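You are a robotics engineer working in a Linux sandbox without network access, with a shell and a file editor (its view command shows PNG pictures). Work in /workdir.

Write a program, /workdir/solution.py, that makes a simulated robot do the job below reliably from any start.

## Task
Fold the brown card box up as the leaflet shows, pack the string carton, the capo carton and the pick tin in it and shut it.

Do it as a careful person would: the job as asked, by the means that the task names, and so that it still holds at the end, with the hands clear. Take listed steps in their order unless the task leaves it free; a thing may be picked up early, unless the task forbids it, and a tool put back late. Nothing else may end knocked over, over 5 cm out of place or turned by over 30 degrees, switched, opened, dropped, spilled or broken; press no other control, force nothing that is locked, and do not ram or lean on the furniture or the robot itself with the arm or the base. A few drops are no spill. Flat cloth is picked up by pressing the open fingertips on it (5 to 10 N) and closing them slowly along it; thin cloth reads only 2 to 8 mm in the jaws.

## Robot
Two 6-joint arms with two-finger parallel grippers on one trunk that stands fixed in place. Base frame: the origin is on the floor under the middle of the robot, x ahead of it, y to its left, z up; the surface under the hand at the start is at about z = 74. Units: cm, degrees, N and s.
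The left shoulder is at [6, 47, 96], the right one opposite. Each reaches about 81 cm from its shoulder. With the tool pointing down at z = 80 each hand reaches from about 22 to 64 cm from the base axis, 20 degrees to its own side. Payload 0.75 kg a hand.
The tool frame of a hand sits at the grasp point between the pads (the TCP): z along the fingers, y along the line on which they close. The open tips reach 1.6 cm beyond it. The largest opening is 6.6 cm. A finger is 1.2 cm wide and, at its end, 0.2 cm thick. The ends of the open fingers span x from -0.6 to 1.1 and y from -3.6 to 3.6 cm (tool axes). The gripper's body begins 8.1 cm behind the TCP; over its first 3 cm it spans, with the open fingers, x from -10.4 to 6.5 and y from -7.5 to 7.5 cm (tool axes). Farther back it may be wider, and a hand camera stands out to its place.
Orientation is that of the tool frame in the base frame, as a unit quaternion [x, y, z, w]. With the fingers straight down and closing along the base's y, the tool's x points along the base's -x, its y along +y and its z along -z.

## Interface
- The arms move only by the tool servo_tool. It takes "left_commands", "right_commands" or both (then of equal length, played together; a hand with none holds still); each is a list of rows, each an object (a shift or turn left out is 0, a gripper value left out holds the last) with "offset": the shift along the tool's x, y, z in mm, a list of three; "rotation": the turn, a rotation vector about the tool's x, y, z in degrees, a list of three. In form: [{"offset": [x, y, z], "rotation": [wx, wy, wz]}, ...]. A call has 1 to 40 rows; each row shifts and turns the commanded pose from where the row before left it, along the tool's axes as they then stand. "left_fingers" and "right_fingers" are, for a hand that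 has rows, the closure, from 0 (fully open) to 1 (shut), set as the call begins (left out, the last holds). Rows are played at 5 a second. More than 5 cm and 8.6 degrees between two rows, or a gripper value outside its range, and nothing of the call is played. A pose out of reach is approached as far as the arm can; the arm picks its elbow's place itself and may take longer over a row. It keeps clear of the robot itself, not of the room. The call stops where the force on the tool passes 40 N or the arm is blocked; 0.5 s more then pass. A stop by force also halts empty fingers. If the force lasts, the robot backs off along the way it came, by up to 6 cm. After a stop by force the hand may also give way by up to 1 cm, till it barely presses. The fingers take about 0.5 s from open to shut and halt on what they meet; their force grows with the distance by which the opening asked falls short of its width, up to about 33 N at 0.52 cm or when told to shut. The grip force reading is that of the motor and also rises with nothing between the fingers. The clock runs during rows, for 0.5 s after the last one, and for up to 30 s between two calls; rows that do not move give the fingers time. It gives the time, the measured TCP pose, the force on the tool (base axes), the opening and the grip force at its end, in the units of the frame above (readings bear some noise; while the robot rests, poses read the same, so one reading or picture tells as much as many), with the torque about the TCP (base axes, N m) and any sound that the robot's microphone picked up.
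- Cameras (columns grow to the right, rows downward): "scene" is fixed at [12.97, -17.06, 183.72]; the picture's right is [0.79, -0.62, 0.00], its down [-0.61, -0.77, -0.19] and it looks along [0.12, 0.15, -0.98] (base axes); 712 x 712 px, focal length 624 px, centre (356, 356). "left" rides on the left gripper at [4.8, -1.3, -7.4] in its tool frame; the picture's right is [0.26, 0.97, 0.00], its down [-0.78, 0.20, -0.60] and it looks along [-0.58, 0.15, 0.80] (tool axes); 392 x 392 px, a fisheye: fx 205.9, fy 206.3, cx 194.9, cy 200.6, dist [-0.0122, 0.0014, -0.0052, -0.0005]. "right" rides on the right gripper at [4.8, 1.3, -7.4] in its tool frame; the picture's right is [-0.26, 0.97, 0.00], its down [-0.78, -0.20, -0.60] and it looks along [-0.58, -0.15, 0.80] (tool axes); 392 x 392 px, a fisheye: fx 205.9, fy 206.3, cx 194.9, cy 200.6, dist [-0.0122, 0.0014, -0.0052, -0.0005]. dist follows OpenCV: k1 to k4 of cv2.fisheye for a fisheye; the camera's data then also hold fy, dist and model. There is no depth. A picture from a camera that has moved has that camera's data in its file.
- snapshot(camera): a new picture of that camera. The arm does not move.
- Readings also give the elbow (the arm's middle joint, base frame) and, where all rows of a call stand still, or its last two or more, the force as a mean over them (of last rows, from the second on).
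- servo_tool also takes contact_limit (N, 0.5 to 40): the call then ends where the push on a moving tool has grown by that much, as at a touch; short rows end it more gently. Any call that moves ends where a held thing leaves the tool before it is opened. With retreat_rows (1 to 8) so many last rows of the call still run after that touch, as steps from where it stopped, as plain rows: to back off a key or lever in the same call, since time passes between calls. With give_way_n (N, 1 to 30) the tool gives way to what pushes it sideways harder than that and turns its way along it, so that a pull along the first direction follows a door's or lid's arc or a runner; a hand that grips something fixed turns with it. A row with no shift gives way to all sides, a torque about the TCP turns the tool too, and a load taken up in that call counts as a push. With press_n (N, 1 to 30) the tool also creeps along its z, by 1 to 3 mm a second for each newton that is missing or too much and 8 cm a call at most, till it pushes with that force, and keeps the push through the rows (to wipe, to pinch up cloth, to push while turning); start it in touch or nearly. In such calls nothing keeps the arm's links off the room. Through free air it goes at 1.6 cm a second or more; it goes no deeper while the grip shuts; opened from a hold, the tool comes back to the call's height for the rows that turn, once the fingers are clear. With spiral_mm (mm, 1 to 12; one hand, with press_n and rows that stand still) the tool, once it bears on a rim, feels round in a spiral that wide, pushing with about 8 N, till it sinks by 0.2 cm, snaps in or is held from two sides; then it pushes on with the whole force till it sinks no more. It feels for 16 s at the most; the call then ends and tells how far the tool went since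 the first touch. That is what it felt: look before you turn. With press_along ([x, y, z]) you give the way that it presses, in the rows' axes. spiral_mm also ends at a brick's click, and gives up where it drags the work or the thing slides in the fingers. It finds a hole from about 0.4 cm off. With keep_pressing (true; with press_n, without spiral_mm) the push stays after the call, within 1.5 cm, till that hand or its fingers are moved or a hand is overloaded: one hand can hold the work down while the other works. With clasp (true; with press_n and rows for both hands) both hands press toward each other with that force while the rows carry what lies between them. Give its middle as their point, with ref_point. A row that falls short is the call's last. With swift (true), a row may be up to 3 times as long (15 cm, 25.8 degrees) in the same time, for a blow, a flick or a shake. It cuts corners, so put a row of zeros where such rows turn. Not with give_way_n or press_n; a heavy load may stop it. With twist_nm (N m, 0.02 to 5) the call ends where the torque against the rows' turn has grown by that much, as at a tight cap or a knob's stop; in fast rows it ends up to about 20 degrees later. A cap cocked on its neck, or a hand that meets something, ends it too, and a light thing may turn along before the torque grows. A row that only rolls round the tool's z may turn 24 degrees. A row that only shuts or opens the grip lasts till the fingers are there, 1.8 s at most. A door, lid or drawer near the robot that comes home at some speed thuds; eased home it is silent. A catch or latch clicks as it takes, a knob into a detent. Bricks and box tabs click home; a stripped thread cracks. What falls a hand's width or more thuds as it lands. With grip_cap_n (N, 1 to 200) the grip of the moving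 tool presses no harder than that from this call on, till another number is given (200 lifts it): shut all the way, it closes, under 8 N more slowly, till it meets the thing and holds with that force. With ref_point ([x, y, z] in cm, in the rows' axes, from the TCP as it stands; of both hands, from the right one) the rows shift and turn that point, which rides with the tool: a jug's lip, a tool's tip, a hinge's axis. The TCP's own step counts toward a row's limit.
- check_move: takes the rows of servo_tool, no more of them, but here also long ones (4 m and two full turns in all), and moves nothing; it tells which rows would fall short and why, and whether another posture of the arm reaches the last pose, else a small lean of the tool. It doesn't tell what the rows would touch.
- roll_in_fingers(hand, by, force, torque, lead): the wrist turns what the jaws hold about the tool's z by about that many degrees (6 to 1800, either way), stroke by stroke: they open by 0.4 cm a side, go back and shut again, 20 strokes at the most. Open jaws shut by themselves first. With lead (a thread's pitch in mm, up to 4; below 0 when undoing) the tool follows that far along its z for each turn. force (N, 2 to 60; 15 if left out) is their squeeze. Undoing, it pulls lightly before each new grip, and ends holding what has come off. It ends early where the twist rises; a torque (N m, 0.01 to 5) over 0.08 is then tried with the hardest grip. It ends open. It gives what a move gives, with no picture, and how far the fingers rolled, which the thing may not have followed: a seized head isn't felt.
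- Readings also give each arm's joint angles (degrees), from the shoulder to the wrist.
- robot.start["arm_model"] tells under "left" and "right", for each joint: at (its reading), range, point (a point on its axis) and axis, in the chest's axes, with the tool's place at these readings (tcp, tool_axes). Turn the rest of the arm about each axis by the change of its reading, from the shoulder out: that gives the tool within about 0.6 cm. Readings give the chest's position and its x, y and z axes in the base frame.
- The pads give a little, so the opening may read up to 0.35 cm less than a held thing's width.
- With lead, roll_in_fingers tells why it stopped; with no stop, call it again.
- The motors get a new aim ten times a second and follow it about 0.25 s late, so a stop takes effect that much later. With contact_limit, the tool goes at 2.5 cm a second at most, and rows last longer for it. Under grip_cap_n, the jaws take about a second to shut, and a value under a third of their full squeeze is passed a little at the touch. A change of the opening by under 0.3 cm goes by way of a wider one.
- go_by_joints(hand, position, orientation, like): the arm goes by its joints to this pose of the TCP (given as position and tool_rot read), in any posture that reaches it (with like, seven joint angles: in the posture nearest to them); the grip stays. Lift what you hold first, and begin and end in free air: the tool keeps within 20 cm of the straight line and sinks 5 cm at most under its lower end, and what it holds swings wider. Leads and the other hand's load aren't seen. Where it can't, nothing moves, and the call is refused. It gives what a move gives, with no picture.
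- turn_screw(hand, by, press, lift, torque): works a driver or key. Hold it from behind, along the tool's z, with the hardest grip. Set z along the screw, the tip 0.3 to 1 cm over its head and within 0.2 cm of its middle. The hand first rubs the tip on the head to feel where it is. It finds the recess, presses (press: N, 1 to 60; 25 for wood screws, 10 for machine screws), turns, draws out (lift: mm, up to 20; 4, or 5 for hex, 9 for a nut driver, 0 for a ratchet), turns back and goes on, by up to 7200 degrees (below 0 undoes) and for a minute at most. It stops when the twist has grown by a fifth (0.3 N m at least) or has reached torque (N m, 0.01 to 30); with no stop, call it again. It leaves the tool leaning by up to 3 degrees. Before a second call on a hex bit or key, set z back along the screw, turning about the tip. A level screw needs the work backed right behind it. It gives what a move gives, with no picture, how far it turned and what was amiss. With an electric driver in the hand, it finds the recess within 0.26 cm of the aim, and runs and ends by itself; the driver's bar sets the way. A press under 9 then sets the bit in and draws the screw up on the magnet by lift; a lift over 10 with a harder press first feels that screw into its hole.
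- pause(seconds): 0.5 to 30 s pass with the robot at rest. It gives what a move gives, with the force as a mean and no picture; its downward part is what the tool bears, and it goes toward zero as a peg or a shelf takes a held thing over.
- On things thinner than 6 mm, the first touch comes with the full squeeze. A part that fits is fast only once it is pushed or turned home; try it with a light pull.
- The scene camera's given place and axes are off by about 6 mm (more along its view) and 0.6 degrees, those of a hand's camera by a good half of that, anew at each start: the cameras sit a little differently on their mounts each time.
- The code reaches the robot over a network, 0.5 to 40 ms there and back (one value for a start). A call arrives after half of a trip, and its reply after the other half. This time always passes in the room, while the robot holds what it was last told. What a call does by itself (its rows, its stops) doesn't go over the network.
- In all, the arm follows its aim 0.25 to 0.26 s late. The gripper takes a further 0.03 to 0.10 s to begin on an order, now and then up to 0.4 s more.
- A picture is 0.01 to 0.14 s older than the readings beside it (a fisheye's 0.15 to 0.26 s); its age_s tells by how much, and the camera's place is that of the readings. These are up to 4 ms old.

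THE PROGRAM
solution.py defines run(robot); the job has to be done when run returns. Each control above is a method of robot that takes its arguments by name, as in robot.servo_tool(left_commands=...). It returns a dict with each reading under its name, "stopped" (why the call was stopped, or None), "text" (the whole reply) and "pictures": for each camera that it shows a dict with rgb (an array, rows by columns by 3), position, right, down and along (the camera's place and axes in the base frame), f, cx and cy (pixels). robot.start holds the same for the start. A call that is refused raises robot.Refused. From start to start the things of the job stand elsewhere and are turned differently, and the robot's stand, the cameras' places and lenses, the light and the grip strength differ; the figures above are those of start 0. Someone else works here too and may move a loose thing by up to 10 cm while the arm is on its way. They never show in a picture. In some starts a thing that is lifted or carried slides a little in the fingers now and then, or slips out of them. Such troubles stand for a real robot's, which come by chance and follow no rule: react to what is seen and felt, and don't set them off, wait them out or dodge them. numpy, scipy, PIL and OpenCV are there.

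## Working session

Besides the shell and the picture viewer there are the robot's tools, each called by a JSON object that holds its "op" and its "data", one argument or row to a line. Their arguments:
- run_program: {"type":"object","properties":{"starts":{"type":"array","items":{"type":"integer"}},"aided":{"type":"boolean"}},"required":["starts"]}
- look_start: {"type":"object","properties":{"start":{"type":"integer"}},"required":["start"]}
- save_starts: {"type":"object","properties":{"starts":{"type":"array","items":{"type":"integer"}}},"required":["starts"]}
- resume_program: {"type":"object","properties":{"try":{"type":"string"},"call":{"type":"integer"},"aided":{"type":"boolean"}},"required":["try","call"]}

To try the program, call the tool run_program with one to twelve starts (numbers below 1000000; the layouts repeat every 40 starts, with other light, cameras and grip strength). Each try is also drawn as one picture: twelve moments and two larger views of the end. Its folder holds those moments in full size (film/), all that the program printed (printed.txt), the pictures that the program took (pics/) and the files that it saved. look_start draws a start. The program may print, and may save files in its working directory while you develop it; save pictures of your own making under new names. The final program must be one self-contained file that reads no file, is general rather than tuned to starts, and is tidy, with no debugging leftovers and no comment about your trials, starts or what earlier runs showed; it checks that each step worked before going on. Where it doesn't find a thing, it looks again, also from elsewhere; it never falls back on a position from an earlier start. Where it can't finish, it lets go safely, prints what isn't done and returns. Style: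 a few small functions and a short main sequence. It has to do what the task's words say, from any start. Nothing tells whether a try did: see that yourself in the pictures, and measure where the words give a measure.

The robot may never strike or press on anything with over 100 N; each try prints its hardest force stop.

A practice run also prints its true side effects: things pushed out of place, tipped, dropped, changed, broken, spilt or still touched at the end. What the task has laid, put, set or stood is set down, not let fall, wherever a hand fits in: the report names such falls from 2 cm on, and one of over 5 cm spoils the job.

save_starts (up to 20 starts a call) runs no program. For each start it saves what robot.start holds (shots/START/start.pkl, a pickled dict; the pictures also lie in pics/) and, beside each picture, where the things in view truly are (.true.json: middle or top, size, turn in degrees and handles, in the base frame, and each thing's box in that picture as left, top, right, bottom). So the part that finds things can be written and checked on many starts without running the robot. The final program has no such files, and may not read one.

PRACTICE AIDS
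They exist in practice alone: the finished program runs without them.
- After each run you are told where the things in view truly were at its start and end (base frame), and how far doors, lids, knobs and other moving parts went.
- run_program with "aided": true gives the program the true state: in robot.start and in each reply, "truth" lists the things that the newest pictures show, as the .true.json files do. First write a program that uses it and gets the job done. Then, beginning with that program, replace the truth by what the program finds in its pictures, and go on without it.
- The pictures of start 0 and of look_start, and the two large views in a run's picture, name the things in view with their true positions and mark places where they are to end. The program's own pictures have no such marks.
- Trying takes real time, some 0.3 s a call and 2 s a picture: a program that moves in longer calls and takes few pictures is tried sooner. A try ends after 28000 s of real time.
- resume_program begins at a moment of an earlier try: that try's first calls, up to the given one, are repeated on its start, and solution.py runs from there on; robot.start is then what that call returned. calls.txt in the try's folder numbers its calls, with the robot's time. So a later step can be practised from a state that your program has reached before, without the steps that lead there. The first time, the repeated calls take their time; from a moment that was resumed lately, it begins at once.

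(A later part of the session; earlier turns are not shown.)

```bash
cd /workdir && ./L 086_start16 7 | grep -v "settle\|rise:\|back_off\|release\|prise:1131\|press:331" | sed 's/cpu.*//' | head -80
```

```text
--- 7 fold_up far wing
329 LOOK shift_box:830 n=400 moved[ 0.03 -0.   -0.04] err[ 0.24 -0.   -0.44] 
333 pinch_rim:1100 R[-8.13 25.15 1.09][-14.21 25.11  0.83] e[0.13 -0.36 0.16] F[8 5 2] w6.09/0  
336 press:334 R[-8.39 25.48 0.19][-14.37 25.51 -0.12] e[-0.04 -0.01 -0.] F[10 7 13] w5.99/0  
337 pinch_rim:1103 R[-8.87 25.45 0.13][-14.04 25.49 -0.14] e[-0.11 -0.02 -0.04] F[6 4 13] w5.18/1  
338 roll_up:1116 R[-8.96 25.42 0.15][-14.08 25.46 -0.14] e[-0.08 -0.06 0.07] F[6 7 25] w5.13/0   box(39.5,2.1,174,0)
339 roll_up:1117 R[-9.11 25.41 0.17][-13.38 25.48  1.51] e[0.06 -0.05 -0.02] F[-8 -3 16] w4.48/0  
340 roll_up:1118 R[-9.09 25.37 0.24][-12.08 25.39  2.47] e[0.34 -0.13 -0.27] F[-5 -2 19] w3.73/0  
341 roll_up:1120 R[-9.09 25.38 0.26][-12.14 25.37  2.53] e[0.31 -0.13 -0.23] F[0 0 11] w3.80/0  
342 roll_up:1121 R[-9.05 25.39 0.27][-12.5  25.4  2.88] e[0.16 -0.11 -0.06] F[-1 0 3] w4.32/0  
347 pinch_rim:1100 R[-8.15 25.44 0.86][-14.24 25.49  0.68] e[0.09 -0.04 -0.08] F[8 5 3] w6.09/0  
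350 press:334 R[-8.28 25.56 0.15][-14.42 25.51 -0.08] e[-0.01 0.01 -0.02] F[5 4 13] w6.15/1  
351 pinch_rim:1103 R[-8.52 25.53 0.12][-13.91 25.49 -0.12] e[0.11 -0.02 -0.05] F[9 5 13] w5.39/8   box(39.6,2.0,174,0)
352 roll_up:1116 R[-8.52 25.53 0.11][-13.9  25.49 -0.08] e[0.  0.01 0.03] F[-11 -4 14] w5.38/8  
353 roll_up:1117 R[-8.56 25.49 0.15][-12.79 25.5  1.48] e[0.39 -0.01 -0.09] F[-3 1 19] w4.43/0   box(39.7,2.1,174,0)
354 roll_up:1118 R[-8.58 25.39 0.22][-11.56 25.37  2.43] e[0.59 -0.13 -0.37] F[0 0 20] w3.71/0   box(39.7,2.0,174,0)
355 roll_up:1120 R[-8.59 25.42 0.25][-11.67 25.41  2.57] e[0.54 -0.09 -0.29] F[2 -1 8] w3.86/0  
356 roll_up:1121 R[-8.59 25.39 0.28][-12.16 25.35  2.98] e[0.3 -0.14 -0.08] F[0 -1 3] w4.48/0   box(39.8,2.1,174,0)
361 pinch_rim:1100 R[-8.25 25.46 0.94][-14.32 25.43  0.76] e[0.  -0.06 0.] F[8 6 2] w6.07/0  
363 press:334 R[-8.39 25.4  0.12][-14.49 25.39 -0.07] e[-0.04 0.01 -0.02] F[5 2 13] w6.11/1  
364 pinch_rim:1103 R[-8.7 25.39 0.14][-14.  25.37 -0.07] e[0.04 -0.  -0.] F[7 5 13] w5.31/6   box(39.9,2.0,174,0)
365 roll_up:1116 R[-8.71 25.39 0.13][-13.99 25.37 -0.06] e[-0.  -0.11 0.01] F[-7 -3 22] w5.28/5  
366 roll_up:1117 R[-8.62 25.34 0.17][-13.22 25.37  1.6] e[0.28 -0.14 -0.05] F[-10 -1 16] w4.82/0   box(40.0,2.0,174,0)
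367 roll_up:1118 R[-8.71 25.31 0.25][-11.66 25.28  2.44] e[0.62 -0.2 -0.36] F[-4 -1 17] w3.67/0   box(40.1,2.0,174,0)
368 roll_up:1120 R[-8.67 25.32 0.27][-11.74 25.29  2.54] e[0.6 -0.2 -0.3] F[1 1 7] w3.82/0   box(40.0,2.0,174,0)
369 roll_up:1121 R[-8.65 25.3  0.26][-12.14 25.26  2.87] e[0.41 -0.23 -0.15] F[2 0 3] w4.36/0  
374 pinch_rim:1100 R[-8.27 25.38 1.03][-14.37 25.35  0.86] e[-0.03 -0.13 0.09] F[8 5 3] w6.10/0  
377 press:334 R[-8.18 25.5  0.15][-14.29 25.57 -0.08] e[-0.02 0.04 -0.02] F[-1 -1 12] w6.11/0  
378 pinch_rim:1103 R[-8.36 25.51 0.13][-13.79 25.57 -0.11] e[0.13 0.04 -0.04] F[3 0 12] w5.44/10   box(40.1,2.0,174,0)
379 roll_up:1116 R[-8.35 25.51 0.12][-13.8  25.57 -0.09] e[-0.02 0.05 0.02] F[-9 -3 15] w5.45/10  
380 roll_up:1117 R[-8.35 25.49 0.15][-12.61 25.51  1.5] e[0.44 -0.  -0.1] F[-2 1 16] w4.46/0  fw=3
381 roll_up:1118 R[-8.41 25.42 0.23][-11.44 25.41  2.46] e[0.59 -0.09 -0.38] F[-1 0 19] w3.76/0   box(40.2,1.9,174,0)
382 roll_up:1120 R[-8.47 25.4  0.27][-11.58 25.38  2.59] e[0.5 -0.11 -0.3] F[3 -2 9] w3.88/0  
383 roll_up:1121 R[-8.36 25.45 0.26][-11.93 25.41  2.91] e[0.38 -0.07 -0.14] F[1 0 2] w4.44/0  
395 LOOK shift_box:830 n=403 moved[ 0.14 -0.16  0.09] err[ 0.32 -0.02  0.01] 
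396 slide_box:814 L[3.15 -4.47 0.94] e[0.15 0.03 -0.19] F[-1 0 2] w0.00/16 R[2.86 25.91 1.09] e[-0.13 -0.09 -0.05] F[-1 -1 1] w0.00/14  
398 LOOK slide_box:815 n=268 moved[-0.05  0.02  0.13] err[ 0.27 -0.01  0.14] 
400 press:334 L[3.13 -4.54 0.16] e[-0.01 -0.  -0.] F[1 -3 13] w0.00/16 R[2.98 26.05 0.13] e[-0.  0.  -0.01] F[0 -1 17] w0.00/14  
401 drag:807 L[4.78 -4.23 0.19] e[-0.01 0.04 0.03] F[-9 4 10] w0.00/16 R[4.55 26.32 0.16] e[-0.15 0.02 0.02] F[-9 -3 10] w0.00/14   box(38.8,1.7,174,0)
403 LOOK slide_box:821 n=297 moved[ 0.38 -0.06 -0.34] err[ 0.28  0.04 -0.34] 
405 withdraw:651 L[11.62 -24.08 23.86] e[-0.2  0.03 0.] F[-5 4 1] w0.00/17 R[5.81 29.47 23.98] e[-0.04 -0.08 0.12] F[2 0 -5] w0.00/14  
409 pinch_rim:1100 R[-8.25 25.37 0.83][-14.33 25.38  0.57] e[0.  -0.13 -0.1] F[0 0 2] w6.08/0  
412 press:334 R[-8.21 25.58 0.2][-14.27 25.56 -0.12] e[0.01 0.01 0.] F[2 -1 15] w6.06/0  
413 pinch_rim:1103 R[-8.77 25.58 0.13][-13.99 25.56 -0.13] e[-0.13 0.02 -0.04] F[2 1 11] w5.23/3   box(38.4,1.6,174,0)
414 roll_up:1116 R[-8.9 25.57 0.15][-13.98 25.56 -0.13] e[-0.06 0.06 0.07] F[3 7 24] w5.09/0  
415 roll_up:1117 R[-8.89 25.57 0.19][-13.39 25.64  1.61] e[0.09 0.11 0.02] F[-7 -3 16] w4.72/4  fw=25 box(38.5,1.7,174,0)
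416 roll_up:1118 R[-9.07 25.58 0.21][-12.  25.59  2.39] e[0.31 0.08 -0.35] F[-3 0 21] w3.65/0  fw=6 box(38.3,1.7,173,0)
417 roll_up:1120 R[-8.98 25.62 0.21][-12.05 25.61  2.48] e[0.33 0.1 -0.3] F[0 -2 8] w3.82/0   box(38.2,1.7,173,0)
418 roll_up:1121 R[-8.9 25.63 0.2][-12.41 25.61  2.82] e[0.2  0.12 -0.14] F[1 0 3] w4.38/0  
423 pinch_rim:1100 R[-8.28 25.54 1.03][-14.39 25.53  0.86] e[-0.04 0.04 0.09] F[-2 -2 2] w6.11/0  
425 press:334 R[-8.08 25.73 0.13][-14.17 25.77 -0.1] e[0.  0.03 -0.02] F[-1 0 13] w6.10/0  
426 pinch_rim:1103 R[-8.32 25.71 0.11][-13.71 25.75 -0.1] e[0.11 0.01 -0.03] F[2 1 14] w5.40/8   box(38.2,1.7,173,0)
427 roll_up:1116 R[-8.32 25.7  0.11][-13.72 25.74 -0.12] e[-0.02 0.22 0.] F[-2 4 25] w5.40/7  
428 roll_up:1117 R[-8.53 25.67 0.17][-13.1  25.76  1.61] e[0.05 0.22 -0.02] F[-8 -3 15] w4.79/5  fw=28 box(38.1,1.7,172,0)
429 roll_up:1118 R[-8.66 25.66 0.22][-11.59 25.66  2.39] e[0.33 0.15 -0.4] F[-2 1 24] w3.65/0  fw=8 box(37.9,1.9,172,0)
430 roll_up:1120 R[-8.64 25.66 0.24][-11.63 25.63  2.45] e[0.32 0.14 -0.36] F[-1 -1 10] w3.72/0  
431 roll_up:1121 R[-8.59 25.7  0.22][-11.99 25.68  2.78] e[0.18 0.18 -0.22] F[1 -2 8] w4.26/0  
436 pinch_rim:1100 R[-8.32 25.58 0.97][-14.43 25.59  0.81] e[-0.08 0.09 0.04] F[-2 -1 2] w6.11/0  
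441 press:334 R[-8.02 25.53 0.13][-14.08 25.54 -0.1] e[0.02 0.  -0.01] F[0 2 11] w6.06/0  
442 pinch_rim:1103 R[-8.27 25.52 0.13][-13.68 25.52 -0.08] e[0.09 -0.02 0.] F[-2 -1 16] w5.41/7   box(37.9,1.9,171,0)
443 roll_up:1116 R[-8.27 25.52 0.13][-13.65 25.52 -0.06] e[0.01 0.02 0.02] F[-9 -2 19] w5.38/7  
444 roll_up:1117 R[-8.41 25.49 0.18][-12.96 25.56  1.63] e[0.14 0.03 -0.03] F[-9 -4 14] w4.77/5  fw=31 box(37.9,2.0,171,0)
445 roll_up:1118 R[-8.48 25.5  0.25][-11.81 25.54  2.73] e[0.27 0.01 -0.23] F[-5 0 23] w4.15/6  fw=45 box(37.6,2.1,170,0)
446 roll_up:1120 R[-8.5 25.53 0.29][-11.81 25.52  2.77] e[0.27 0.02 -0.2] F[0 -2 13] w4.14/8  
447 roll_up:1121 R[-8.46 25.63 0.28][-12.18 25.62  3.08] e[0.11 0.12 -0.06] F[-2 1 2] w4.66/0  fw=22 box(37.6,2.0,170,0)
452 fold_up:1183 R[-7.85 25.4  8.2][-14.47 25.34  8.19] e[0.12 -0.13 0.2] F[5 2 3] w6.62/0  
453 hold:1090 L[2.73 15.96 1.1] e[0.23 -0.02 -0.04] F[6 -7 4] w0.00/16  
455 press:334 L[2.43 16.32 0.22] e[-0.08 0.08 -0.03] F[7 -9 25] w0.00/16  
457 LOOK fold_up:1185 n=391 moved[ 0.28 -0.36  0.01] err[ 0.27  0.07 -0.21] 
458 push_over:1155 R[-7.52 25.36 0.74][-14.14 25.31  0.77] e[0.21 -0.17 0.16] F[0 -1 3] w6.62/0  
459 push_over:1156 R[0.57 25.6  1.35][-6.05 25.57 1.35] e[-0.04 0.09 -0.03] F[-4 -1 6] w6.62/0  fw=160 box(37.9,1.5,169,0)
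460 push_over:1158 R[0.63 25.66 1.3][-5.99 25.63 1.31] e[0.02 0.15 -0.08] F[-4 -2 4] w6.62/0  fw=162
461 push_over:1160 R[-5.  25.48 3.44][-11.62 25.42  3.44] e[0.23 -0.04 -0.04] F[6 3 2] w6.62/0  fw=94
464 gauge:1200 R[3.25 26.03 12.18][-3.37 26.05 12.18] e[-0.06 0.05 0.18] F[0 2 -4] w6.62/0 L[12.28 -23.59 23.93] e[-0.06 -0.08 0.07] F[-6 4 0] w0.00/17  
466 LOOK gauge:1201 n=545 moved[-0.    0.2  -0.92] err[ 0.17  0.07 -0.13] fw 95.3/94.3 
DONE 7 fold_up far wing call 466 t899 real787
```

```bash
cd /workdir && ./L 086_start11 3 | sed -n '/^16[0-9] /,/^19[0-9] /p' | sed 's/cpu.*//' | head -40; ./L 086_start11 7 | grep -v "settle\|rise:\|back_off\|release\|prise:1131\|press:331" | sed 's/cpu.*//' | head -38; sed -n 150,339p src/a_kin.py
```

```text
160 LOOK prise:1132 n=469 moved[ 0.11 -0.07 -0.09] err[0.33 0.52 1.16] 
161 pinch_rim:1100 L[8.81 -5.42 0.93][15.39 -5.42 0.64] e[-0.17 0.08 -0.01] F[-1 2 3] w6.58/0  
162 settle:328 L[8.95 -5.51 0.89][15.52 -5.5  0.6] e[-0.04 -0.01 -0.06] F[-3 6 -5] w6.58/0  
163 press:331 L[9.12 -5.74 0.13][15.69 -5.72 -0.14] e[0.13 -0.23 -0.] F[2 -2 9] w6.57/0  
164 press:334 L[9.12 -5.74 0.13][15.7 -5.71 -0.16] e[0.01 0.  -0.01] F[-1 0 15] w6.58/0  
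165 pinch_rim:1103 L[9.32 -5.75 0.14][15.09 -5.72 -0.14] e[-0.19 -0.01 0.01] F[-2 0 13] w5.78/5   box(38.4,1.3,173,0)
166 roll_up:1116 L[9.29 -5.75 0.12][15.06 -5.73 -0.15] e[-0.03 -0.23 0.04] F[11 -11 28] w5.77/5  
167 roll_up:1117 L[9.22 -5.71 0.14][14.59 -5.71 1.84] e[-0.15 -0.2  0.01] F[10 -6 26] w5.63/12  ns=23 box(38.4,1.2,173,0)
168 roll_up:1118 L[9.59 -5.67 0.21][13.02 -5.66 2.79] e[-0.32 -0.16 -0.32] F[6 -1 19] w4.29/0  ns=13 box(38.7,1.1,173,0)
169 roll_up:1120 L[9.6 -5.64 0.21][13.26 -5.64 3.01] e[-0.2 -0.14 -0.22] F[-1 0 16] w4.61/0  
170 roll_up:1121 L[9.57 -5.62 0.18][13.55 -5.62 3.24] e[-0.08 -0.11 -0.12] F[-1 0 9] w5.02/0  
171 rise:339 L[9.59 -5.67 4.03][13.68 -5.67 7.19] e[0.07 -0.05 -0.1] F[-4 5 -4] w5.17/0  
172 prise:1131 L[9.14 -5.35 6.87][15.69 -5.38 6.84] e[0.1  0.12 -0.14] F[0 0 3] w6.55/0  
174 LOOK prise:1132 n=473 moved[ 0.23 -0.13 -0.33] err[0.36 0.49 0.82] ns 13.2/12.6 
175 pinch_rim:1100 L[9.1 -5.63 0.83][15.65 -5.63 0.56] e[0.1 -0.13 -0.1] F[0 -2 2] w6.55/0  
176 settle:328 L[9.06 -5.5  0.86][15.6 -5.5  0.57] e[0.06 0.  -0.08] F[3 -5 2] w6.55/0  
177 press:331 L[8.95 -5.35 0.17][15.49 -5.37 -0.15] e[-0.04 0.14 0.01] F[3 -6 8] w6.55/0  
178 press:334 L[8.95 -5.35 0.17][15.5 -5.37 -0.15] e[0. 0. 0.] F[2 -6 14] w6.56/0  
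179 pinch_rim:1103 L[9.36 -5.29 0.14][14.96 -5.31 -0.15] e[-0.06 0.06 -0.02] F[2 -3 15] w5.61/1   box(38.5,1.1,173,0)
180 roll_up:1116 L[9.35 -5.33 0.14][14.95 -5.32 -0.16] e[-0.  0.17 0.06] F[1 6 17] w5.61/2  
181 roll_up:1117 L[9.43 -5.3  0.16][14.52 -5.32 1.76] e[-0.04 0.19 0.02] F[10 -3 23] w5.33/6  ns=35
  ! 182 stopped in row 6 (left hand): the force on the tool passed its limit at 40 N (the readings are from after the stop); the commanded pose is now the measured one
182 roll_up:1118 L[9.88 -5.23 0.48][13.84 -5.28 2.55] e[0. 0. 0.] F[-5 4 4] w4.46/10  ns=45 box(38.8,0.9,173,0)
  SNAG 182 Snag('stopped in row 6 (left hand): the force on the tool passed its limit at 40 N (the readings are from after the stop); the commanded pose is now t ['fold_up:1181', 'prise:1654', 'prise:1137']
183 release:297 L[9.65 -5.15 0.36][13.87 -5.22 2.51] e[-0.09 0.06 -0.07] F[-1 3 0] w4.74/0  ns=18 box(39.0,0.8,173,0)
184 release:298 L[9.12 -5.07 0.23][14.91 -5.17 3.25] e[0.15 0.13 0.23] F[0 -1 5] w6.53/0   box(39.2,0.7,173,0)
185 back_off:1495 L[8.17 -5.31 3.58][14.05 -5.38 6.62] e[0.02 -0.24 -0.42] F[0 0 -4] w6.61/0  
186 back_off:1495 L[7.31 -5.44 7.03][13.19 -5.51 10.06] e[0.06 -0.14 -0.33] F[0 1 -4] w6.61/0  
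187 back_off:1495 L[6.52 -5.62 10.51][12.39 -5.68 13.54] e[0.12 -0.19 -0.3] F[0 0 -5] w6.61/0  
188 release:297 R[5.78 29.13 24.3] e[0. 0. 0.] F[-1 0 1] w0.00/17  
189 release:298 R[5.79 29.13 24.3] e[-0. 0. -0.] F[-1 -1 0] w0.00/17  
190 back_off:1498 L[12.29 -27.66 23.7][11.57 -21.09 23.68] e[0.19 -0.08 -0.17] F[-7 4 2] w6.61/0  
--- 7 fold_up far wing
366 LOOK shift_box:830 n=463 moved[-0. -0.  0.] err[0.32 0.43 0.63] 
370 pinch_rim:1100 R[-8.42 25.54 1.12][-14.5  25.51  0.9] e[-0.16 0.02 0.21] F[8 4 2] w6.08/0  
373 press:334 R[-8.41 25.48 0.19][-14.39 25.53 -0.12] e[-0.03 -0.01 0.01] F[10 7 15] w5.98/0  
374 pinch_rim:1103 R[-8.98 25.46 0.12][-14.16 25.51 -0.12] e[-0.19 -0.03 -0.03] F[6 4 14] w5.18/2   box(38.8,1.3,173,0)
375 roll_up:1116 R[-9.16 25.51 0.17][-14.2  25.55 -0.11] e[-0.12 0.03 0.09] F[5 7 26] w5.05/0  
376 roll_up:1117 R[-9.26 25.51 0.18][-13.44 25.58  1.5] e[0.07 0.05 -0.03] F[-9 -3 14] w4.39/0   box(38.9,1.3,173,0)
377 roll_up:1118 R[-9.21 25.45 0.24][-12.06 25.47  2.33] e[0.39 -0.05 -0.34] F[-6 -3 19] w3.53/0   box(39.0,1.3,173,0)
378 roll_up:1120 R[-9.18 25.41 0.23][-12.16 25.41  2.43] e[0.36 -0.1 -0.3] F[-1 -2 9] w3.70/0  
379 roll_up:1121 R[-9.17 25.44 0.27][-12.52 25.42  2.79] e[0.2 -0.07 -0.1] F[-2 -3 4] w4.19/0   box(38.9,1.3,173,0)
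384 pinch_rim:1100 R[-8.18 25.48 0.87][-14.27 25.48  0.68] e[0.06 -0.03 -0.08] F[7 5 2] w6.09/0  
386 press:334 R[-8.27 25.52 0.14][-14.39 25.55 -0.1] e[-0.02 0.  -0.02] F[8 5 12] w6.12/2  
387 pinch_rim:1103 R[-8.55 25.46 0.12][-13.9  25.48 -0.11] e[0.07 -0.06 -0.04] F[6 3 13] w5.36/6   box(39.1,1.2,173,0)
388 roll_up:1116 R[-8.53 25.5  0.15][-13.88 25.53 -0.04] e[0.02 0.03 0.06] F[-8 -2 16] w5.35/7  
389 roll_up:1117 R[-8.82 25.48 0.22][-13.01 25.53  1.55] e[0.17 0.  -0.03] F[-8 -2 15] w4.40/0  fw=3 box(39.0,1.3,172,0)
390 roll_up:1118 R[-8.79 25.45 0.24][-11.69 25.47  2.38] e[0.43 -0.05 -0.38] F[-4 -1 20] w3.60/0  
391 roll_up:1120 R[-8.79 25.4  0.25][-11.82 25.39  2.5] e[0.37 -0.11 -0.32] F[0 -3 11] w3.77/0  
392 roll_up:1121 R[-8.72 25.42 0.27][-12.13 25.4  2.83] e[0.26 -0.09 -0.15] F[0 -2 4] w4.26/0  
397 pinch_rim:1100 R[-8.38 25.46 0.99][-14.45 25.47  0.82] e[-0.13 -0.02 0.06] F[-1 -2 2] w6.08/0  
402 press:334 R[-8.62 25.24 0.15][-14.71 25.22  0.04] e[-0.  0.01 -0.11] F[4 4 9] w6.09/0  
403 pinch_rim:1103 R[-8.9 25.15 0.14][-14.02 25.1  -0.01] e[0.19 -0.1 -0.14] F[4 3 12] w5.12/2   box(39.1,1.2,173,0)
404 roll_up:1116 R[-8.92 25.18 0.15][-13.93 25.15 -0.04] e[0.03 -0.33 -0.] F[1 3 22] w5.01/0  
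405 roll_up:1117 R[-8.77 25.18 0.21][-13.46 25.21  1.7] e[0.21 -0.3  0.02] F[-10 -5 13] w4.92/6  fw=25 box(39.2,1.3,172,0)
406 roll_up:1118 R[-8.89 25.27 0.27][-12.  25.27  2.56] e[0.49 -0.23 -0.26] F[-3 0 17] w3.86/0  fw=10 box(39.0,1.3,172,0)
407 roll_up:1120 R[-8.96 25.26 0.29][-12.03 25.24  2.57] e[0.44 -0.25 -0.26] F[-1 -2 9] w3.82/0  
408 roll_up:1121 R[-8.9 25.23 0.26][-12.36 25.19  2.86] e[0.31 -0.29 -0.13] F[-1 -3 2] w4.33/0  
413 pinch_rim:1100 R[-8.24 25.51 1.01][-14.34 25.51  0.94] e[0.  0.01 0.07] F[3 2 2] w6.10/0  
415 press:334 R[-8.28 25.48 0.12][-14.36 25.5  0.05] e[0.01 0.01 -0.01] F[4 3 13] w6.08/0  
416 pinch_rim:1103 R[-8.45 25.44 0.12][-13.77 25.47  0.04] e[0.22 -0.03 -0.01] F[0 -2 16] w5.32/6   box(39.1,1.3,172,0)
417 roll_up:1116 R[-8.45 25.48 0.13][-13.76 25.51  0.05] e[-0.  -0.  -0.03] F[-9 -3 23] w5.31/5  
418 roll_up:1117 R[-8.55 25.45 0.22][-13.24 25.5  1.72] e[0.07 -0.02 -0.01] F[-9 -3 13] w4.93/6  fw=32 box(39.1,1.3,171,0)
419 roll_up:1118 R[-8.72 25.44 0.37][-11.98 25.52  2.79] e[0.21 -0.03 -0.18] F[-4 -1 22] w4.06/5  fw=46 box(38.8,1.4,170,0)
420 roll_up:1120 R[-8.72 25.4  0.36][-11.96 25.46  2.8] e[0.22 -0.07 -0.18] F[0 -1 14] w4.06/5  
421 roll_up:1121 R[-8.57 25.44 0.26][-12.17 25.4  2.97] e[0.2 -0.09 -0.15] F[0 -1 2] w4.51/0  fw=22
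426 fold_up:1183 R[-8.11 25.48 8.09][-14.67 25.46  8.14] e[-0.1 -0.04 0.11] F[7 4 0] w6.56/0  
427 hold:1090 L[2.54 15.95 0.88] e[0.03 -0.04 -0.27] F[7 -8 3] w0.00/17  
430 press:334 L[2.24 16.12 0.15] e[-0.06 0.09 -0.05] F[3 -5 23] w0.00/17   box(38.8,1.1,171,0)
432 LOOK fold_up:1185 n=417 moved[ 0.2  -0.26 -0.05] err[0.36 0.57 0.25] 
    tilt = unit(np.cross(-UP, T[:3, 2])) * np.degrees(np.arccos(np.clip(-T[2, 2], -1, 1)))
    stop = heading(T[:3, 3] - shoulder(side))
    return np.array([*tilt[:2], stop + (heading(turn(-tilt) @ T[:3, 0]) - stop) % (360 * SIGN[side])])


def between(side, A, B, u):
    a = (1 - u) * attitude(side, A) + u * attitude(side, B)
    return frame(turn([*a[:2], 0]) @ rz(a[2]) @ turn([180, 0, 0]), (1 - u) * A[:3, 3] + u * B[:3, 3])


def hand(B, point, facing=(1, 0), lean=(0, 0), finger=(0, 0)):
    """The tool's pose that puts the fingertips' middle, or the tip that is `finger` off it, at a point of frame B."""
    M = B[:3, :3] @ turn([-lean[1], lean[0], 0])
    x, z = M @ [*facing, 0], -M[:, 2]
    R = np.column_stack([x, np.cross(z, x), z])
    return frame(R, apply(B, point) - M @ [*finger, 0] - R @ TIP)


def read_pose(reading, side):
    return frame(Rot.from_quat(reading[side + "_tool_rot"]).as_matrix(), reading[side + "_position"])


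def camera_pose(cam):
    axes = np.column_stack([cam["right"], cam["down"], cam["along"]])
    return frame(Rot.from_matrix(axes).as_matrix(), cam["position"])


class Arm:
    """Turns true poses and wanted pushes into rows, allowing for the joints' offsets, sag, friction and give."""

    def __init__(self, side, reading):
        self.side, self.offset, self.shift = side, np.zeros(6), np.zeros(3)
        self.mount = self.drawn_mount = np.linalg.inv(read_pose(reading, side)) @ camera_pose(reading["pictures"][side])
        self.read(reading)
        self.restart()

    def read(self, reading):
        self.joints = inverse(self.side, read_pose(reading, self.side))
        self.width, self.squeeze = reading[self.side + "_gripper_width"], reading[self.side + "_finger_force"]

    @property
    def pose(self):
        return self.true_pose(self.joints)

    def true_pose(self, q):
        return shifted(forward(self.side, q + self.offset), self.shift)

    def joints_for(self, T):
        return inverse(self.side, shifted(T, -self.shift)) - self.offset

    def own(self, x, y, z, facing=180, lean=(0, 0)):
        """A pose given for the left arm, mirrored for the right."""
        return hand(frame(np.diag([1, SIGN[self.side], 1])), (x, y, z), cs(facing), lean)

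    @property
    def home(self):
        return self.own(30, 27, 98)

    def restart(self):
        self.way, self.trim, self.push = np.zeros(6), np.zeros(6), np.zeros(3)
        self.lead = -SAG * load(self.side, self.joints)
        self.guess_command()

    def guess_command(self):
        self.command, self.guessed = forward(self.side, self.joints + self.lead), True
        self.stay()

    def stay(self):
        self.aim, self.goal = self.pose, self.joints

    def step(self, aim, push):
        q = self.joints_for(aim)
        self.way = np.clip(self.way + (q - self.goal) / 0.1, -1, 1)
        self.aim, self.goal, self.push = aim, q, push
        weight, J = load(self.side, q), jacobian(self.side, q)
        torque = 0.573 * J[:3].T @ push + J[3:].T @ np.cross(aim[:3, :3] @ TIP, push) / 100
        self.lead = (DRAG + DRAG_PER_LOAD * np.abs(weight)) * self.way - SAG * weight + GIVE * torque + self.trim
        D = np.linalg.inv(self.command) @ forward(self.side, q + self.lead)
        v = np.r_[rotvec(D[:3, :3]), D[:3, 3]]
        v /= max(1, np.linalg.norm(v[:3]) / 8.4, np.linalg.norm(v[3:]) / 4.9)
        self.command = self.command @ nudge(v)
        return {"offset": list(10 * v[3:]), "rotation": list(v[:3])}


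class Rig:
    """Both arms and the three cameras."""

    def __init__(self, robot):
        self.robot, self.heard, self.pictures = robot, "", {}
        self.arms = [Arm(side, robot.start) for side in SIGN]
        self.scene_pose = camera_pose(robot.start["pictures"]["scene"])

    def take(self, reading):
        self.heard, self.pictures = self.heard + reading["text"], {}
        for arm in self.arms:
            arm.read(reading)

    def picture(self, arm=None):
        name = arm.side if arm else "scene"
        if name not in self.pictures:
            cam = self.robot.snapshot(camera=name)["pictures"][name]
            self.pictures[name] = Picture(cam, arm.pose @ arm.mount if arm else self.scene_pose)
        return self.pictures[name]

    def play(self, rows, **options):
        fell_short = False
        for i in range(0, max(map(len, rows.values())), 40):
            reading = self.robot.servo_tool(**{arm.side + "_commands": r[i:i + 40] for arm, r in rows.items()}, **options)
            self.take(reading)
            if reading["stopped"]:
                self.resume(rows)
                raise (Slip if "left the tool" in reading["stopped"] else Snag)(reading["stopped"])
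            fell_short = fell_short or "out of reach" in reading["text"]
        if fell_short:
            close = all(near(arm.pose, arm.aim, 1, 4) for arm in rows)
            for arm in rows:
                arm.guess_command()
            expect(close, "a pose is out of reach")

    def resume(self, stopped):
        """A stop makes both arms stay where they are; one that was holding something down takes its push up again."""
        for arm in self.arms:
            aim, push = arm.aim, arm.push
            arm.restart()
            if arm not in stopped and push.any():
                self.move({arm: [(aim, push)]})

    def move(self, paths, pace=3.0, wait=0.0, jaws=None, **options):
        """Plays each arm's poses, or (pose, push) pairs, in step. pace: cm a row; wait: s; jaws: each arm's opening."""
        paths = {arm: [w if isinstance(w, tuple) else (w, np.zeros(3)) for w in path] for arm, path in paths.items()}
        rows = {arm: [] for arm in paths}
        for i in range(max(map(len, paths.values()))):
            legs = {arm: (arm.aim, arm.push, *path[min(i, len(path) - 1)]) for arm, path in paths.items()}
            n = 1 + int(max(max(gap(A, B)[0] / pace, np.linalg.norm(G - F) / 4,
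                                np.linalg.norm(attitude(arm.side, A) - attitude(arm.side, B)) / min(6.5, 5 * pace))
                            for arm, (A, F, B, G) in legs.items()))
            for arm, (A, F, B, G) in legs.items():
                rows[arm] += [arm.step(between(arm.side, A, B, j / n), F + (G - F) * j / n) for j in range(1, n + 1)]
        for arm, width in (jaws or {}).items():
            options[arm.side + "_fingers"] = float(np.clip(1 - width / (2 * JAW), 0, 1))
        self.play({arm: r + [{}] * round(5 * wait) for arm, r in rows.items()}, **options)

    def grip(self, arm, width, force=20, wait=1.0):
        self.move({arm: [(arm.aim, arm.push)]}, wait=wait, jaws={arm: width}, grip_cap_n=force)

    def release(self, arm, width=2 * JAW):
        arm.stay()
        self.move({arm: [arm.aim]}, wait=0.2)
        self.grip(arm, width, wait=0.6)

    def travel(self, goals, height=8, **options):
        """Goes to each arm's goal, keeping the fingertips so high over the table and the hand clear of the leaflet."""
        def over(T):
            return shifted(T, max(0, TABLE + height + JAW * abs(T[2, 1]) - apply(T, TIP)[2]) * UP)

        def drawn_in(arm, T):
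            out = (T[:3, 3] - shoulder(arm.side)) * [1, 1, 0]
            return shifted(T, min(0, FAR - T[0, 3]) * out / out[0])

        def way(arm, A, B):
            return [A, B] if near(A, B, 6, 20) else [A, drawn_in(arm, A), drawn_in(arm, B), B]
        self.move({arm: way(arm, over(arm.aim), over(T)) + [T] for arm, T in goals.items()}, **options)

    def swing(self, arm, aim):
        """Goes by the joints, after which the robot's commanded pose is known exactly."""
        q = arm.joints_for(aim)
        command = forward(arm.side, q - SAG * load(arm.side, q))
        self.take(self.robot.go_by_joints(hand=arm.side, position=list(command[:3, 3]),
                                          orientation=list(Rot.from_matrix(command[:3, :3]).as_quat())))
        arm.restart()
        arm.command, arm.aim, arm.goal, arm.guessed = command, aim, q, False

    def settle(self, arm, within=0.12):
        for _ in range(3):
            if near(arm.pose, arm.aim, within, 5 * within):
                break
            arm.trim = arm.trim + np.clip(0.8 * (arm.goal - arm.joints), -1, 1)
            arm.goal = arm.joints
            self.play({arm: [arm.step(arm.aim, arm.push), {}]})

    def press(self, goals, force):
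        self.move({arm: [(T, -3 * UP)] for arm, T in goals.items()}, pace=0.4, wait=0.2)
        for arm in goals:
            arm.stay()
        self.move({arm: [(arm.aim, -force * UP)] for arm in goals})

    def rise(self, *arms, by=2):
        for arm in arms:
            arm.stay()
        self.move({arm: [shifted(arm.aim, min(by, 2) * UP), shifted(arm.aim, by * UP)] for arm in arms}, pace=1.5)
```

```bash
cd /workdir && grep -B2 "SNAG \(583\|611\|640\)" runs/085_start20/log.txt | cut -c1-200; cat x_lean.py; cat x_rand.py
```

```text
582 put:1004 R[-2.07 18.46 0.27][2.69 19.28 0.28] e[0.14 0.16 -0.08] F[2 1 3] w4.83/0   capo[ 38.9 -17.9  75.1]y106t180
583 rise:339 R[-2.02 18.53 9.28][2.74 19.33 9.29] e[0.05 0.06 0.01] F[0 -1 -5] w4.83/0  
  SNAG 583 Snag('something is in the way of the capo carton') ['pack:1645', 'pack:1068', 'put:1001']
--
610 put:1004 R[-1.96 18.55 0.46][2.79 19.3  0.44] e[0.15 0.12 0.08] F[0 -1 3] w4.81/0   capo[ 38.8 -18.   75.1]y106t180
611 rise:339 R[-1.91 18.58 9.49][2.85 19.3  9.48] e[0.05 0.01 0.04] F[-1 -1 -4] w4.81/0  
  SNAG 611 Snag('something is in the way of the capo carton') ['pack:1645', 'pack:1068', 'put:1001']
--
639 put:1004 R[-1.76 18.84 0.17][3.01 19.64 0.21] e[0.32 0.21 -0.17] F[3 1 5] w4.84/0   box(37.1,1.2,186,0)
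640 rise:339 R[-1.68 18.96 9.03][3.09 19.74 9.11] e[0.07 0.1 -0.12] F[1 0 -4] w4.84/0  
  SNAG 640 Snag('something is in the way of the capo carton') ['pack:1645', 'pack:1068', 'put:1001']
_pack = pack
def pack(job, item):
    if not DROPS[item.name]: return _pack(job, item)
    x, y, z, along = DROPS[item.name].pop(0)
    shift_box(job, "turned")
    arm = find(job, item); pick(job, arm, item)
    end = 1 if arm is job.rear else -1
    job.travel({arm: job.at(x, y, z + 0.7, 0, (0, end) if along == 'y' else (1, 0))}, height=7)
    job.settle(arm, 0.3)
    job.grip(arm, 6.6, wait=1)
    job.picture(); job.picture(arm)
    t = job.robot.things[item.name]
    brief('DROPPED', item.name, (x, y, along), apply(np.linalg.inv(job.box.pose), t['centre']), 'yaw', t['yaw'], 'tilt', t.get('tilt'))
    raise Slip('dev drop')
DROPS = {}
CARTON = [(-3, 32.5, 4.8, 'y'), (6.8, 22, 4.8, 'x'), (8.3, 22, 4.8, 'y'), (-8.3, 22, 4.8, 'y'), (-4, 27.8, 4.8, 'x'), (0, 28, 4.8, 'y'), (-11.5, 22, 4.8, 'x'), (-10.2, 20, 4.8, 'y'), (6, 10.5, 5.6, 'y'), (-7.5, 3, 5.6, 'x')]
TIN = [(0, -9.8, 5.6, 'y'), (4, -9.3, 5.6, 'y'), (-3, -7.3, 5.6, 'y'), (-10.6, -3, 5.6, 'y')]
_calibrate = calibrate
def calibrate(job):
    _calibrate(job)
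    rng = np.random.default_rng(int(abs(job.box.pose[0, 3]) * 1000))
    for it in job.goods:
        L = TIN if it.round else CARTON
        DROPS[it.name] = [L[rng.integers(len(L))]]
    brief('DROPS', DROPS)
_pack = pack
def pack(job, item):
    if not DROPS[item.name]: return _pack(job, item)
    y = DROPS[item.name].pop(0)
    shift_box(job, "turned")
    arm = find(job, item); pick(job, arm, item)
    end = 1 if arm is job.rear else -1
    B = job.at(item.spot[0], 0.3 + end * item.spot[1], 7, 0, (0, end)); A = shifted(arm.aim, 6.5 * UP)
    A2 = shifted(A, np.array([min(0, FAR - A[0, 3]), 0, 0]))
    ya, yb = (apply(np.linalg.inv(job.box.pose), T[:3, 3])[1] for T in (A2, B))
    u = np.clip((end * y - ya) / (yb - ya), 0, 1)
    job.move({arm: [A, A2, between(arm.side, A2, B, u)]})
    job.move({arm: [between(arm.side, A2, B, min(1, u + 0.03))]}, jaws={arm: 6.6})
    job.picture(); job.picture(arm)
    t = job.robot.things[item.name]
    brief('DROPPED', item.name, y, apply(np.linalg.inv(job.box.pose), t['centre']), 'yaw', t['yaw'], 'tilt', t.get('tilt'))
    raise Slip('dev drop')
DROPS = {}
_calibrate = calibrate
def calibrate(job):
    _calibrate(job)
    rng = np.random.default_rng(int(abs(job.box.pose[0, 3]) * 1000))
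    for it in job.goods:
        lid = (it.name == 'pick tin') == (job.lead.side == 'right')
        DROPS[it.name] = [round(rng.uniform(7, 36) if lid else rng.uniform(7, 17), 1)]
    brief('DROPS', DROPS)
```

```bash
cd /workdir && sed -n 1,150p src/a_kin.py; sed -n 1,174p src/b_see.py
```

```text
"""Folds a mailer box up from its flat blank, packs two cartons and a tin in it and shuts it. Units: cm, degrees, N."""
from contextlib import contextmanager, suppress
from itertools import product

import cv2
import numpy as np
from scipy.optimize import least_squares
from scipy.spatial.transform import Rotation as Rot

TABLE = 74.0
CARD = 0.28
JAW = 3.3
TIP = np.array([0.5, 0.0, 1.6])
UP = np.array([0.0, 0.0, 1.0])
SIGN = {"left": 1.0, "right": -1.0}
FAR = 44.0  # Beyond this x a hand may touch the leaflet.


class Snag(Exception):
    """A step went wrong and may be tried again."""


class Slip(Snag):
    """What the jaws held has left them."""


class Unfinished(Exception):
    """A step can't be done."""


def expect(condition, otherwise):
    if not condition:
        raise Snag(otherwise)


# ---------------------------------------------------------------- geometry

def cs(angle):
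    return np.cos(np.radians(angle)), np.sin(np.radians(angle))


def turn(vector):
    return cv2.Rodrigues(np.radians(np.asarray(vector, float)))[0]


def rotvec(R):
    return Rot.from_matrix(R).as_rotvec(degrees=True)


def ry(angle):
    return turn([0, angle, 0])


def rz(angle):
    return turn([0, 0, angle])


def heading(v):
    return np.degrees(np.arctan2(v[1], v[0]))


def unit(v):
    return v / (np.linalg.norm(v, axis=-1, keepdims=True) + 1e-12)


def dot(a, b):
    return np.sum(a * b, axis=-1)


def frame(R=np.eye(3), origin=(0, 0, 0)):
    T = np.eye(4)
    T[:3, :3], T[:3, 3] = R, origin
    return T


def apply(T, points):
    return np.asarray(points, float) @ T[:3, :3].T + T[:3, 3]


def shifted(T, v):
    return frame(T[:3, :3], T[:3, 3] + v)


def nudge(v):
    return frame(turn(v[:3]), v[3:])


def gap(A, B):
    return np.linalg.norm(A[:3, 3] - B[:3, 3]), np.linalg.norm(rotvec(B[:3, :3] @ A[:3, :3].T))


def near(A, B, distance, angle):
    return np.less(gap(A, B), (distance, angle)).all()


def slid(T, v):
    """The frame T moved along the table by (x, y, yaw)."""
    return frame(rz(v[2]) @ T[:3, :3], T[:3, 3] + [v[0], v[1], 0])


def slide(A, B):
    return np.array([*(B - A)[:2, 3], heading(B[:3, :3] @ A[0, :3])])


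# ---------------------------------------------------------------- the arms

SAG = np.array([0, 0.13, 0.27, 0, 0, 0])
DRAG = np.array([0.22, 0.18, 0.3, 0.15, 0.17, 0.25])
DRAG_PER_LOAD = np.array([0, 0.075, 0.045, 0, 0, 0])
GIVE = np.array([0.75, 0.26, 0.22, 1.0, 0.42, 1.3])


def shoulder(side):
    return np.array([6, 47 * SIGN[side], 96])


def forward(side, q):
    s = SIGN[side]
    base = rz(-s * q[0])
    R = base @ ry(q[1] + q[2]) @ rz(-s * q[3]) @ ry(q[4]) @ rz(-s * q[5])
    wrist = base @ (ry(q[1]) @ [6, 0, 30] + ry(q[1] + q[2]) @ [0, 0, 30])
    return frame(R, shoulder(side) + wrist + 20 * R[:, 2])


def inverse(side, T):
    s, w = SIGN[side], T[:3, 3] - 20 * T[:3, 2] - shoulder(side)
    d, upper = np.linalg.norm(w), np.hypot(6, 30)
    a = np.degrees(np.arccos(np.clip((upper ** 2 + d * d - 900) / (2 * upper * d), -1, 1)))
    b = np.degrees(np.arccos(np.clip((900 + d * d - upper ** 2) / (60 * d), -1, 1)))
    lean = heading([w[2], np.hypot(w[0], w[1])])
    q2 = lean - a - heading([30, 6])
    M = (rz(heading(w)) @ ry(lean + b)).T @ T[:3, :3]
    return np.array([-s * heading(w), q2, lean + b - q2, -s * heading(M[:, 2]),
                     np.degrees(np.arccos(np.clip(M[2, 2], -1, 1))), -s * heading([-M[2, 0], M[2, 1]])])


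def jacobian(side, q):
    T, moved = forward(side, q), [forward(side, q + step) for step in 0.01 * np.eye(6)]
    return np.array([[*(U - T)[:3, 3], *rotvec(U[:3, :3] @ T[:3, :3].T)] for U in moved]).T / 0.01


def load(side, q):
    upper, fore = (ry(q[1]) @ [6, 0, 30])[0], 30 * cs(q[1] + q[2])[1]
    outer = 6.4 * (rz(SIGN[side] * q[0]) @ forward(side, q)[:3, 2])[0] + 1.15 * fore
    return np.array([0, outer + 2 * upper, outer, 0, 0, 0]) / 10


def attitude(side, T):
    """The tool's tilt from upright and its turn about the vertical, within the wrist's range."""
    tilt = unit(np.cross(-UP, T[:3, 2])) * np.degrees(np.arccos(np.clip(-T[2, 2], -1, 1)))


# ---------------------------------------------------------------- seeing

class Picture:
    def __init__(self, cam, pose):
        self.cam, self.pose, self.tinted = cam, pose, {}
        self.rgb = cv2.GaussianBlur(cam["rgb"].astype(np.float32), (0, 0), 0.7)
        self.fisheye = cam.get("model") == "fisheye"

    @property
    def eye(self):
        return self.pose[:3, 3]

    def pixels(self, points):
        cam, (x, y, z) = self.cam, np.moveaxis(apply(np.linalg.inv(self.pose), points), -1, 0)
        if self.fisheye:
            r = np.hypot(x, y) + 1e-9
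            t = np.minimum(np.arctan2(r, z), 1.4)
            scale = t * np.polyval([*cam["dist"][::-1], 1], t * t) / r
        else:
            scale = 1 / np.maximum(z, 1)
        return np.stack([cam["cx"] + cam["f"] * scale * x, cam["cy"] + cam.get("fy", cam["f"]) * scale * y], -1)

    def shows(self, points):
        uv, size = self.pixels(points), np.array(self.rgb.shape[1::-1])
        inside = ((uv > 3) & (uv < size - 4)).all(-1)
        return inside & (np.linalg.norm(uv / size - 0.5, axis=-1) < 0.53) if self.fisheye else inside

    def sample(self, tint, points):
        if tint not in self.tinted:
            self.tinted[tint] = np.float32(tint(*np.moveaxis(self.rgb, -1, 0)))
        return cv2.remap(self.tinted[tint], np.float32(self.pixels(points)), None, cv2.INTER_LINEAR)


def grid(x, y, z):
    return np.stack(np.meshgrid(x, y, [z], indexing="ij"), -1)[:, :, 0]


class Thing:
    """Hinged slabs on the table. parts: name -> (parent, point on the hinge, hinge axis, convex outline)."""
    blur = 1.0

    def __init__(self, parts, thickness, tint):
        self.parts, self.half, self.tint = parts, thickness / 2, tint
        self.pose, self.angles = frame(origin=(38, 0, TABLE + self.half)), dict.fromkeys(parts, 0.0)
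        self.bounds, rim = [], []
        for i, (*_, outline) in enumerate(parts.values()):
            corners = np.pad(np.array(outline, float), ((0, 0), (0, 1)))
            sides = np.roll(corners, -1, 0) - corners
            normals = unit(np.cross(sides, UP))
            normals *= np.sign(dot(normals, corners - corners.mean(0)))[:, None]
            self.bounds.append((normals, dot(normals, corners)))
            for corner, side, normal in zip(corners, sides, normals):
                n = int(np.linalg.norm(side) / 0.5)
                rim += [(i, corner + side * (k + 0.5) / n, normal) for k in range(n)]
        self.part, self.rim, self.normals = map(np.array, zip(*rim))

    def frames(self, **angles):
        """Each part's frame, with the hinges at their known angles or at those given."""
        F, angles = {None: self.pose}, {**self.angles, **angles}
        for name, (parent, point, axis, _) in self.parts.items():
            R, pivot = turn(angles[name] * np.array([*axis, 0])), np.array([*point, 0])
            F[name] = F[parent] @ frame(R, pivot - R @ pivot)
        return {name: F[name] for name in self.parts}

    def placed(self, part, local):
        T = np.array(list(self.frames().values()))[part]
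        return dot(T[:, :3, :3], local[:, None]) + T[:, :3, 3]

    def silhouette(self, eye):
        """The rim points that stand against the table as seen from the eye: part, own place, place, outward way."""
        F = np.array(list(self.frames().values()))
        R, middle = F[self.part, :3, :3], self.placed(self.part, self.rim)
        normal, up, view = dot(R, self.normals[:, None]), R[:, :, 2], eye - middle
        face = -self.half * np.sign(dot(view, normal) * dot(view, up))[:, None]
        points = middle + face * up
        out = unit(np.cross(eye - points, np.cross(up, normal)))
        out *= np.sign(dot(out, 0.5 * normal + face * up))[:, None]
        clear = np.ones(len(points), bool)
        for G, (normals, limits) in zip(np.linalg.inv(F), self.bounds):
            for beside in (0.05, 0.55):
                start, ray = apply(G, eye), (points + beside * out - eye) @ G[:3, :3].T
                hit = start - ray * (start[2] / ray[:, 2:])
                clear &= (hit @ normals.T > limits).any(1) | (start[2] * ray[:, 2] > 0)
        return self.part[clear], (self.rim + face * UP)[clear], points[clear], out[clear]


def steps_down(picture, thing, reach):
    """Looks across the silhouette for the strongest step down of the thing's tint, within so many pixels."""
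    part, local, points, out = thing.silhouette(picture.eye)
    pixel = out * np.linalg.norm(points - picture.eye, axis=1, keepdims=True) / picture.cam["f"]
    offsets = np.arange(-reach, reach + 0.1, 0.25)
    profile = picture.sample(thing.tint, points[:, None] + pixel[:, None] * offsets[:, None])
    drop = profile[:, :-8] - profile[:, 8:]
    edge = points + pixel * offsets[4:-4][drop.argmax(1), None]
    planes = unit(np.cross(np.cross(points - picture.eye, out), edge - picture.eye)) @ picture.pose[:3, :3]
    shown = picture.shows(points) & picture.shows(edge)
    return drop.max(1)[shown], (part[shown], local[shown], planes[shown])


def find_edges(picture, thing, reach):
    drop, edges = steps_down(picture, thing, reach if picture.fisheye else max(3, reach / 2))
    return [e[drop > 15] for e in edges]


def misfit(picture, thing, edges):
    """How many pixels each rim point lies off the plane through the camera and the edge that was found for it."""
    part, local, planes = edges
    return picture.cam["f"] * dot(planes, unit(apply(np.linalg.inv(picture.pose), thing.placed(part, local))))


def fit(thing, pictures, change, spread, reaches=(16, 8, 4, 3), most=np.inf):
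    """Finds the change, of about the given spread, that lays the silhouette on the edges. Gives those that agree."""
    def errors(v):
        change(v)
        return np.concatenate([misfit(picture, thing, e) for picture, e in zip(pictures, edges)] + [v / spread])
    v = np.zeros(len(spread))
    for reach in reaches:
        edges = [find_edges(picture, thing, reach) for picture in pictures]
        v = least_squares(errors, v, bounds=(-most, most), loss="cauchy", f_scale=reach / 6, xtol=1e-3, ftol=1e-4).x
        change(v)
    return [[e[np.abs(misfit(picture, thing, found)) < thing.blur] for e in found] for picture, found in zip(pictures, edges)]


def fit_thing(thing, pictures, hinges=()):
    """Refines the thing's place and these hinges' angles; gives the number of edges that agree."""
    pose, angles = thing.pose, thing.angles

    def change(v):
        thing.pose = slid(pose, v)
        thing.angles = {**angles, **{name: angles[name] + a for name, a in zip(hinges, v[3:])}}
    return sum(len(part) for part, *_ in fit(thing, pictures, change, np.array([0.5, 0.5, 1.5] + [2.0] * len(hinges))))


def fit_camera(thing, picture, most=np.inf):
    pose = picture.pose

    def change(v):
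        picture.pose = pose @ nudge(v)
    return fit(thing, [picture], change, np.repeat([10, 1], 3), (20, 12, 6, 4, 3), most)[0]


def search(thing, picture, radius, yaws, cell=0.5):
    """Moves the thing to where its silhouette best matches the picture, within a radius and among these turns."""
    start, size, n = thing.pose, int((np.abs(thing.rim).max() + 4) / cell), int(radius / cell)
    span = cell * np.arange(-size - n, size + n + 1)
    table = grid(start[0, 3] + span, start[1, 3] + span, TABLE)
    slope = np.stack(np.gradient(cv2.GaussianBlur(picture.sample(thing.tint, table), (0, 0), 1.2), cell), -1)
    slope *= (cv2.erode(np.uint8(picture.shows(table)), np.ones((7, 7))) / (np.linalg.norm(slope, axis=-1) + 8))[..., None]
    found = []
    for yaw in yaws:
        thing.pose = slid(start, (0, 0, yaw))
        *_, points, out = thing.silhouette(picture.eye)
        cast = picture.eye + (points - picture.eye) * (TABLE - picture.eye[2]) / (points[:, 2:] - picture.eye[2])
        at = np.round((cast - start[:3, 3])[:, :2] / cell).astype(int)
        kept = np.abs(at).max(1) <= size
        template = np.zeros((2 * size + 1, 2 * size + 1, 2), np.float32)
        np.add.at(template, tuple(at[kept].T + size), -unit(out[kept, :2]))
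        score = cv2.matchTemplate(np.float32(slope), template, cv2.TM_CCORR)
        found.append((score.max(), *cell * (np.array(np.unravel_index(score.argmax(), score.shape)) - n), yaw))
    thing.pose = slid(start, max(found)[1:])


def support(thing, pictures):
    return sum(np.sum(np.tanh(steps_down(picture, thing, 3)[0] / 30) - 0.3) for picture in pictures)


# ---------------------------------------------------------------- the things

def mirrored(points):
    return list(points) + [(-x, y) for x, y in points[::-1]]
```

```bash
cd /workdir && grep "^\(57[0-9]\|60[3-7]\) " runs/085_start20/log.txt | cut -c1-200
```

```text
570 pick:985 R[-2.95 18.36 0.34][3.57 19.52 0.32] e[0.13 0.02 -0.03] F[0 -1 3] w6.62/0  
571 pick:987 R[-1.55 18.52 0.21][2.33 19.22 0.21] e[0.21 -0.05 -0.15] F[3 3 4] w3.94/16   box(36.9,0.8,187,0)
572 pack:1066 R[-1.66 2.95 6.83][-5.6  2.95 6.82] e[0.06 -0.06 -0.18] F[7 8 0] w3.94/16   capo[40.8 -1.6 81.8]y-84t180
574 LOOK pack:1067 n=318 moved[ 0.03 -0.21 -0.06] err[ 0.28 -0.58 -1.22] cpu1.5 
575 put:996 R[-1.35 3.1  5.72][-5.29 3.08 5.68] e[0.36 0.08 -0.94] F[-8 -9 -2] w3.94/16   capo[40.6 -1.9 80.6]y-84t179
576 settle:328 R[-1.94 2.77 7.24][-5.88 2.78 7.25] e[-0.2 -0.21 0.61] F[0 0 -5] w3.94/16   capo[41.1 -1.6 82.2]y-84t179
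577 settle:328 R[-1.97 2.98 6.87][-5.91 2.98 6.91] e[-0.22 -0.01 0.25] F[-12 -13 -3] w3.94/16   capo[41.1 -1.8 81.8]y-84t179
578 settle:328 R[-1.77 2.98 6.86][-5.71 2.97 6.86] e[-0.04 -0.02 0.22] F[4 5 1] w3.94/16  
579 put:999 R[-1.88 2.88 1.81][-5.82 2.87 1.83] e[-0.14 -0.11 1.18] F[5 5 14] w3.94/16   box(37.0,0.9,187,0) capo[41.  -1.7 76.8]y-84t180
604 LOOK pack:1067 n=316 moved[-0.02 -0.15 -0.04] err[ 0.23 -0.61 -1.22] cpu1.6 
605 put:996 R[-1.77 2.89 6.31][-5.67 2.87 6.31] e[-0.02 -0.12 -0.33] F[0 0 0] w3.90/16   capo[41.  -1.7 81.3]y-83t180
606 settle:328 R[-1.68 2.92 6.62][-5.58 2.92 6.62] e[0.07 -0.08 -0.02] F[-13 -14 -3] w3.90/16   capo[40.9 -1.7 81.6]y-83t180
607 put:999 R[-1.81 2.95 1.81][-5.72 2.96 1.83] e[-0.06 -0.04 1.18] F[1 1 14] w3.91/16   capo[41.  -1.8 76.8]y-83t180
```

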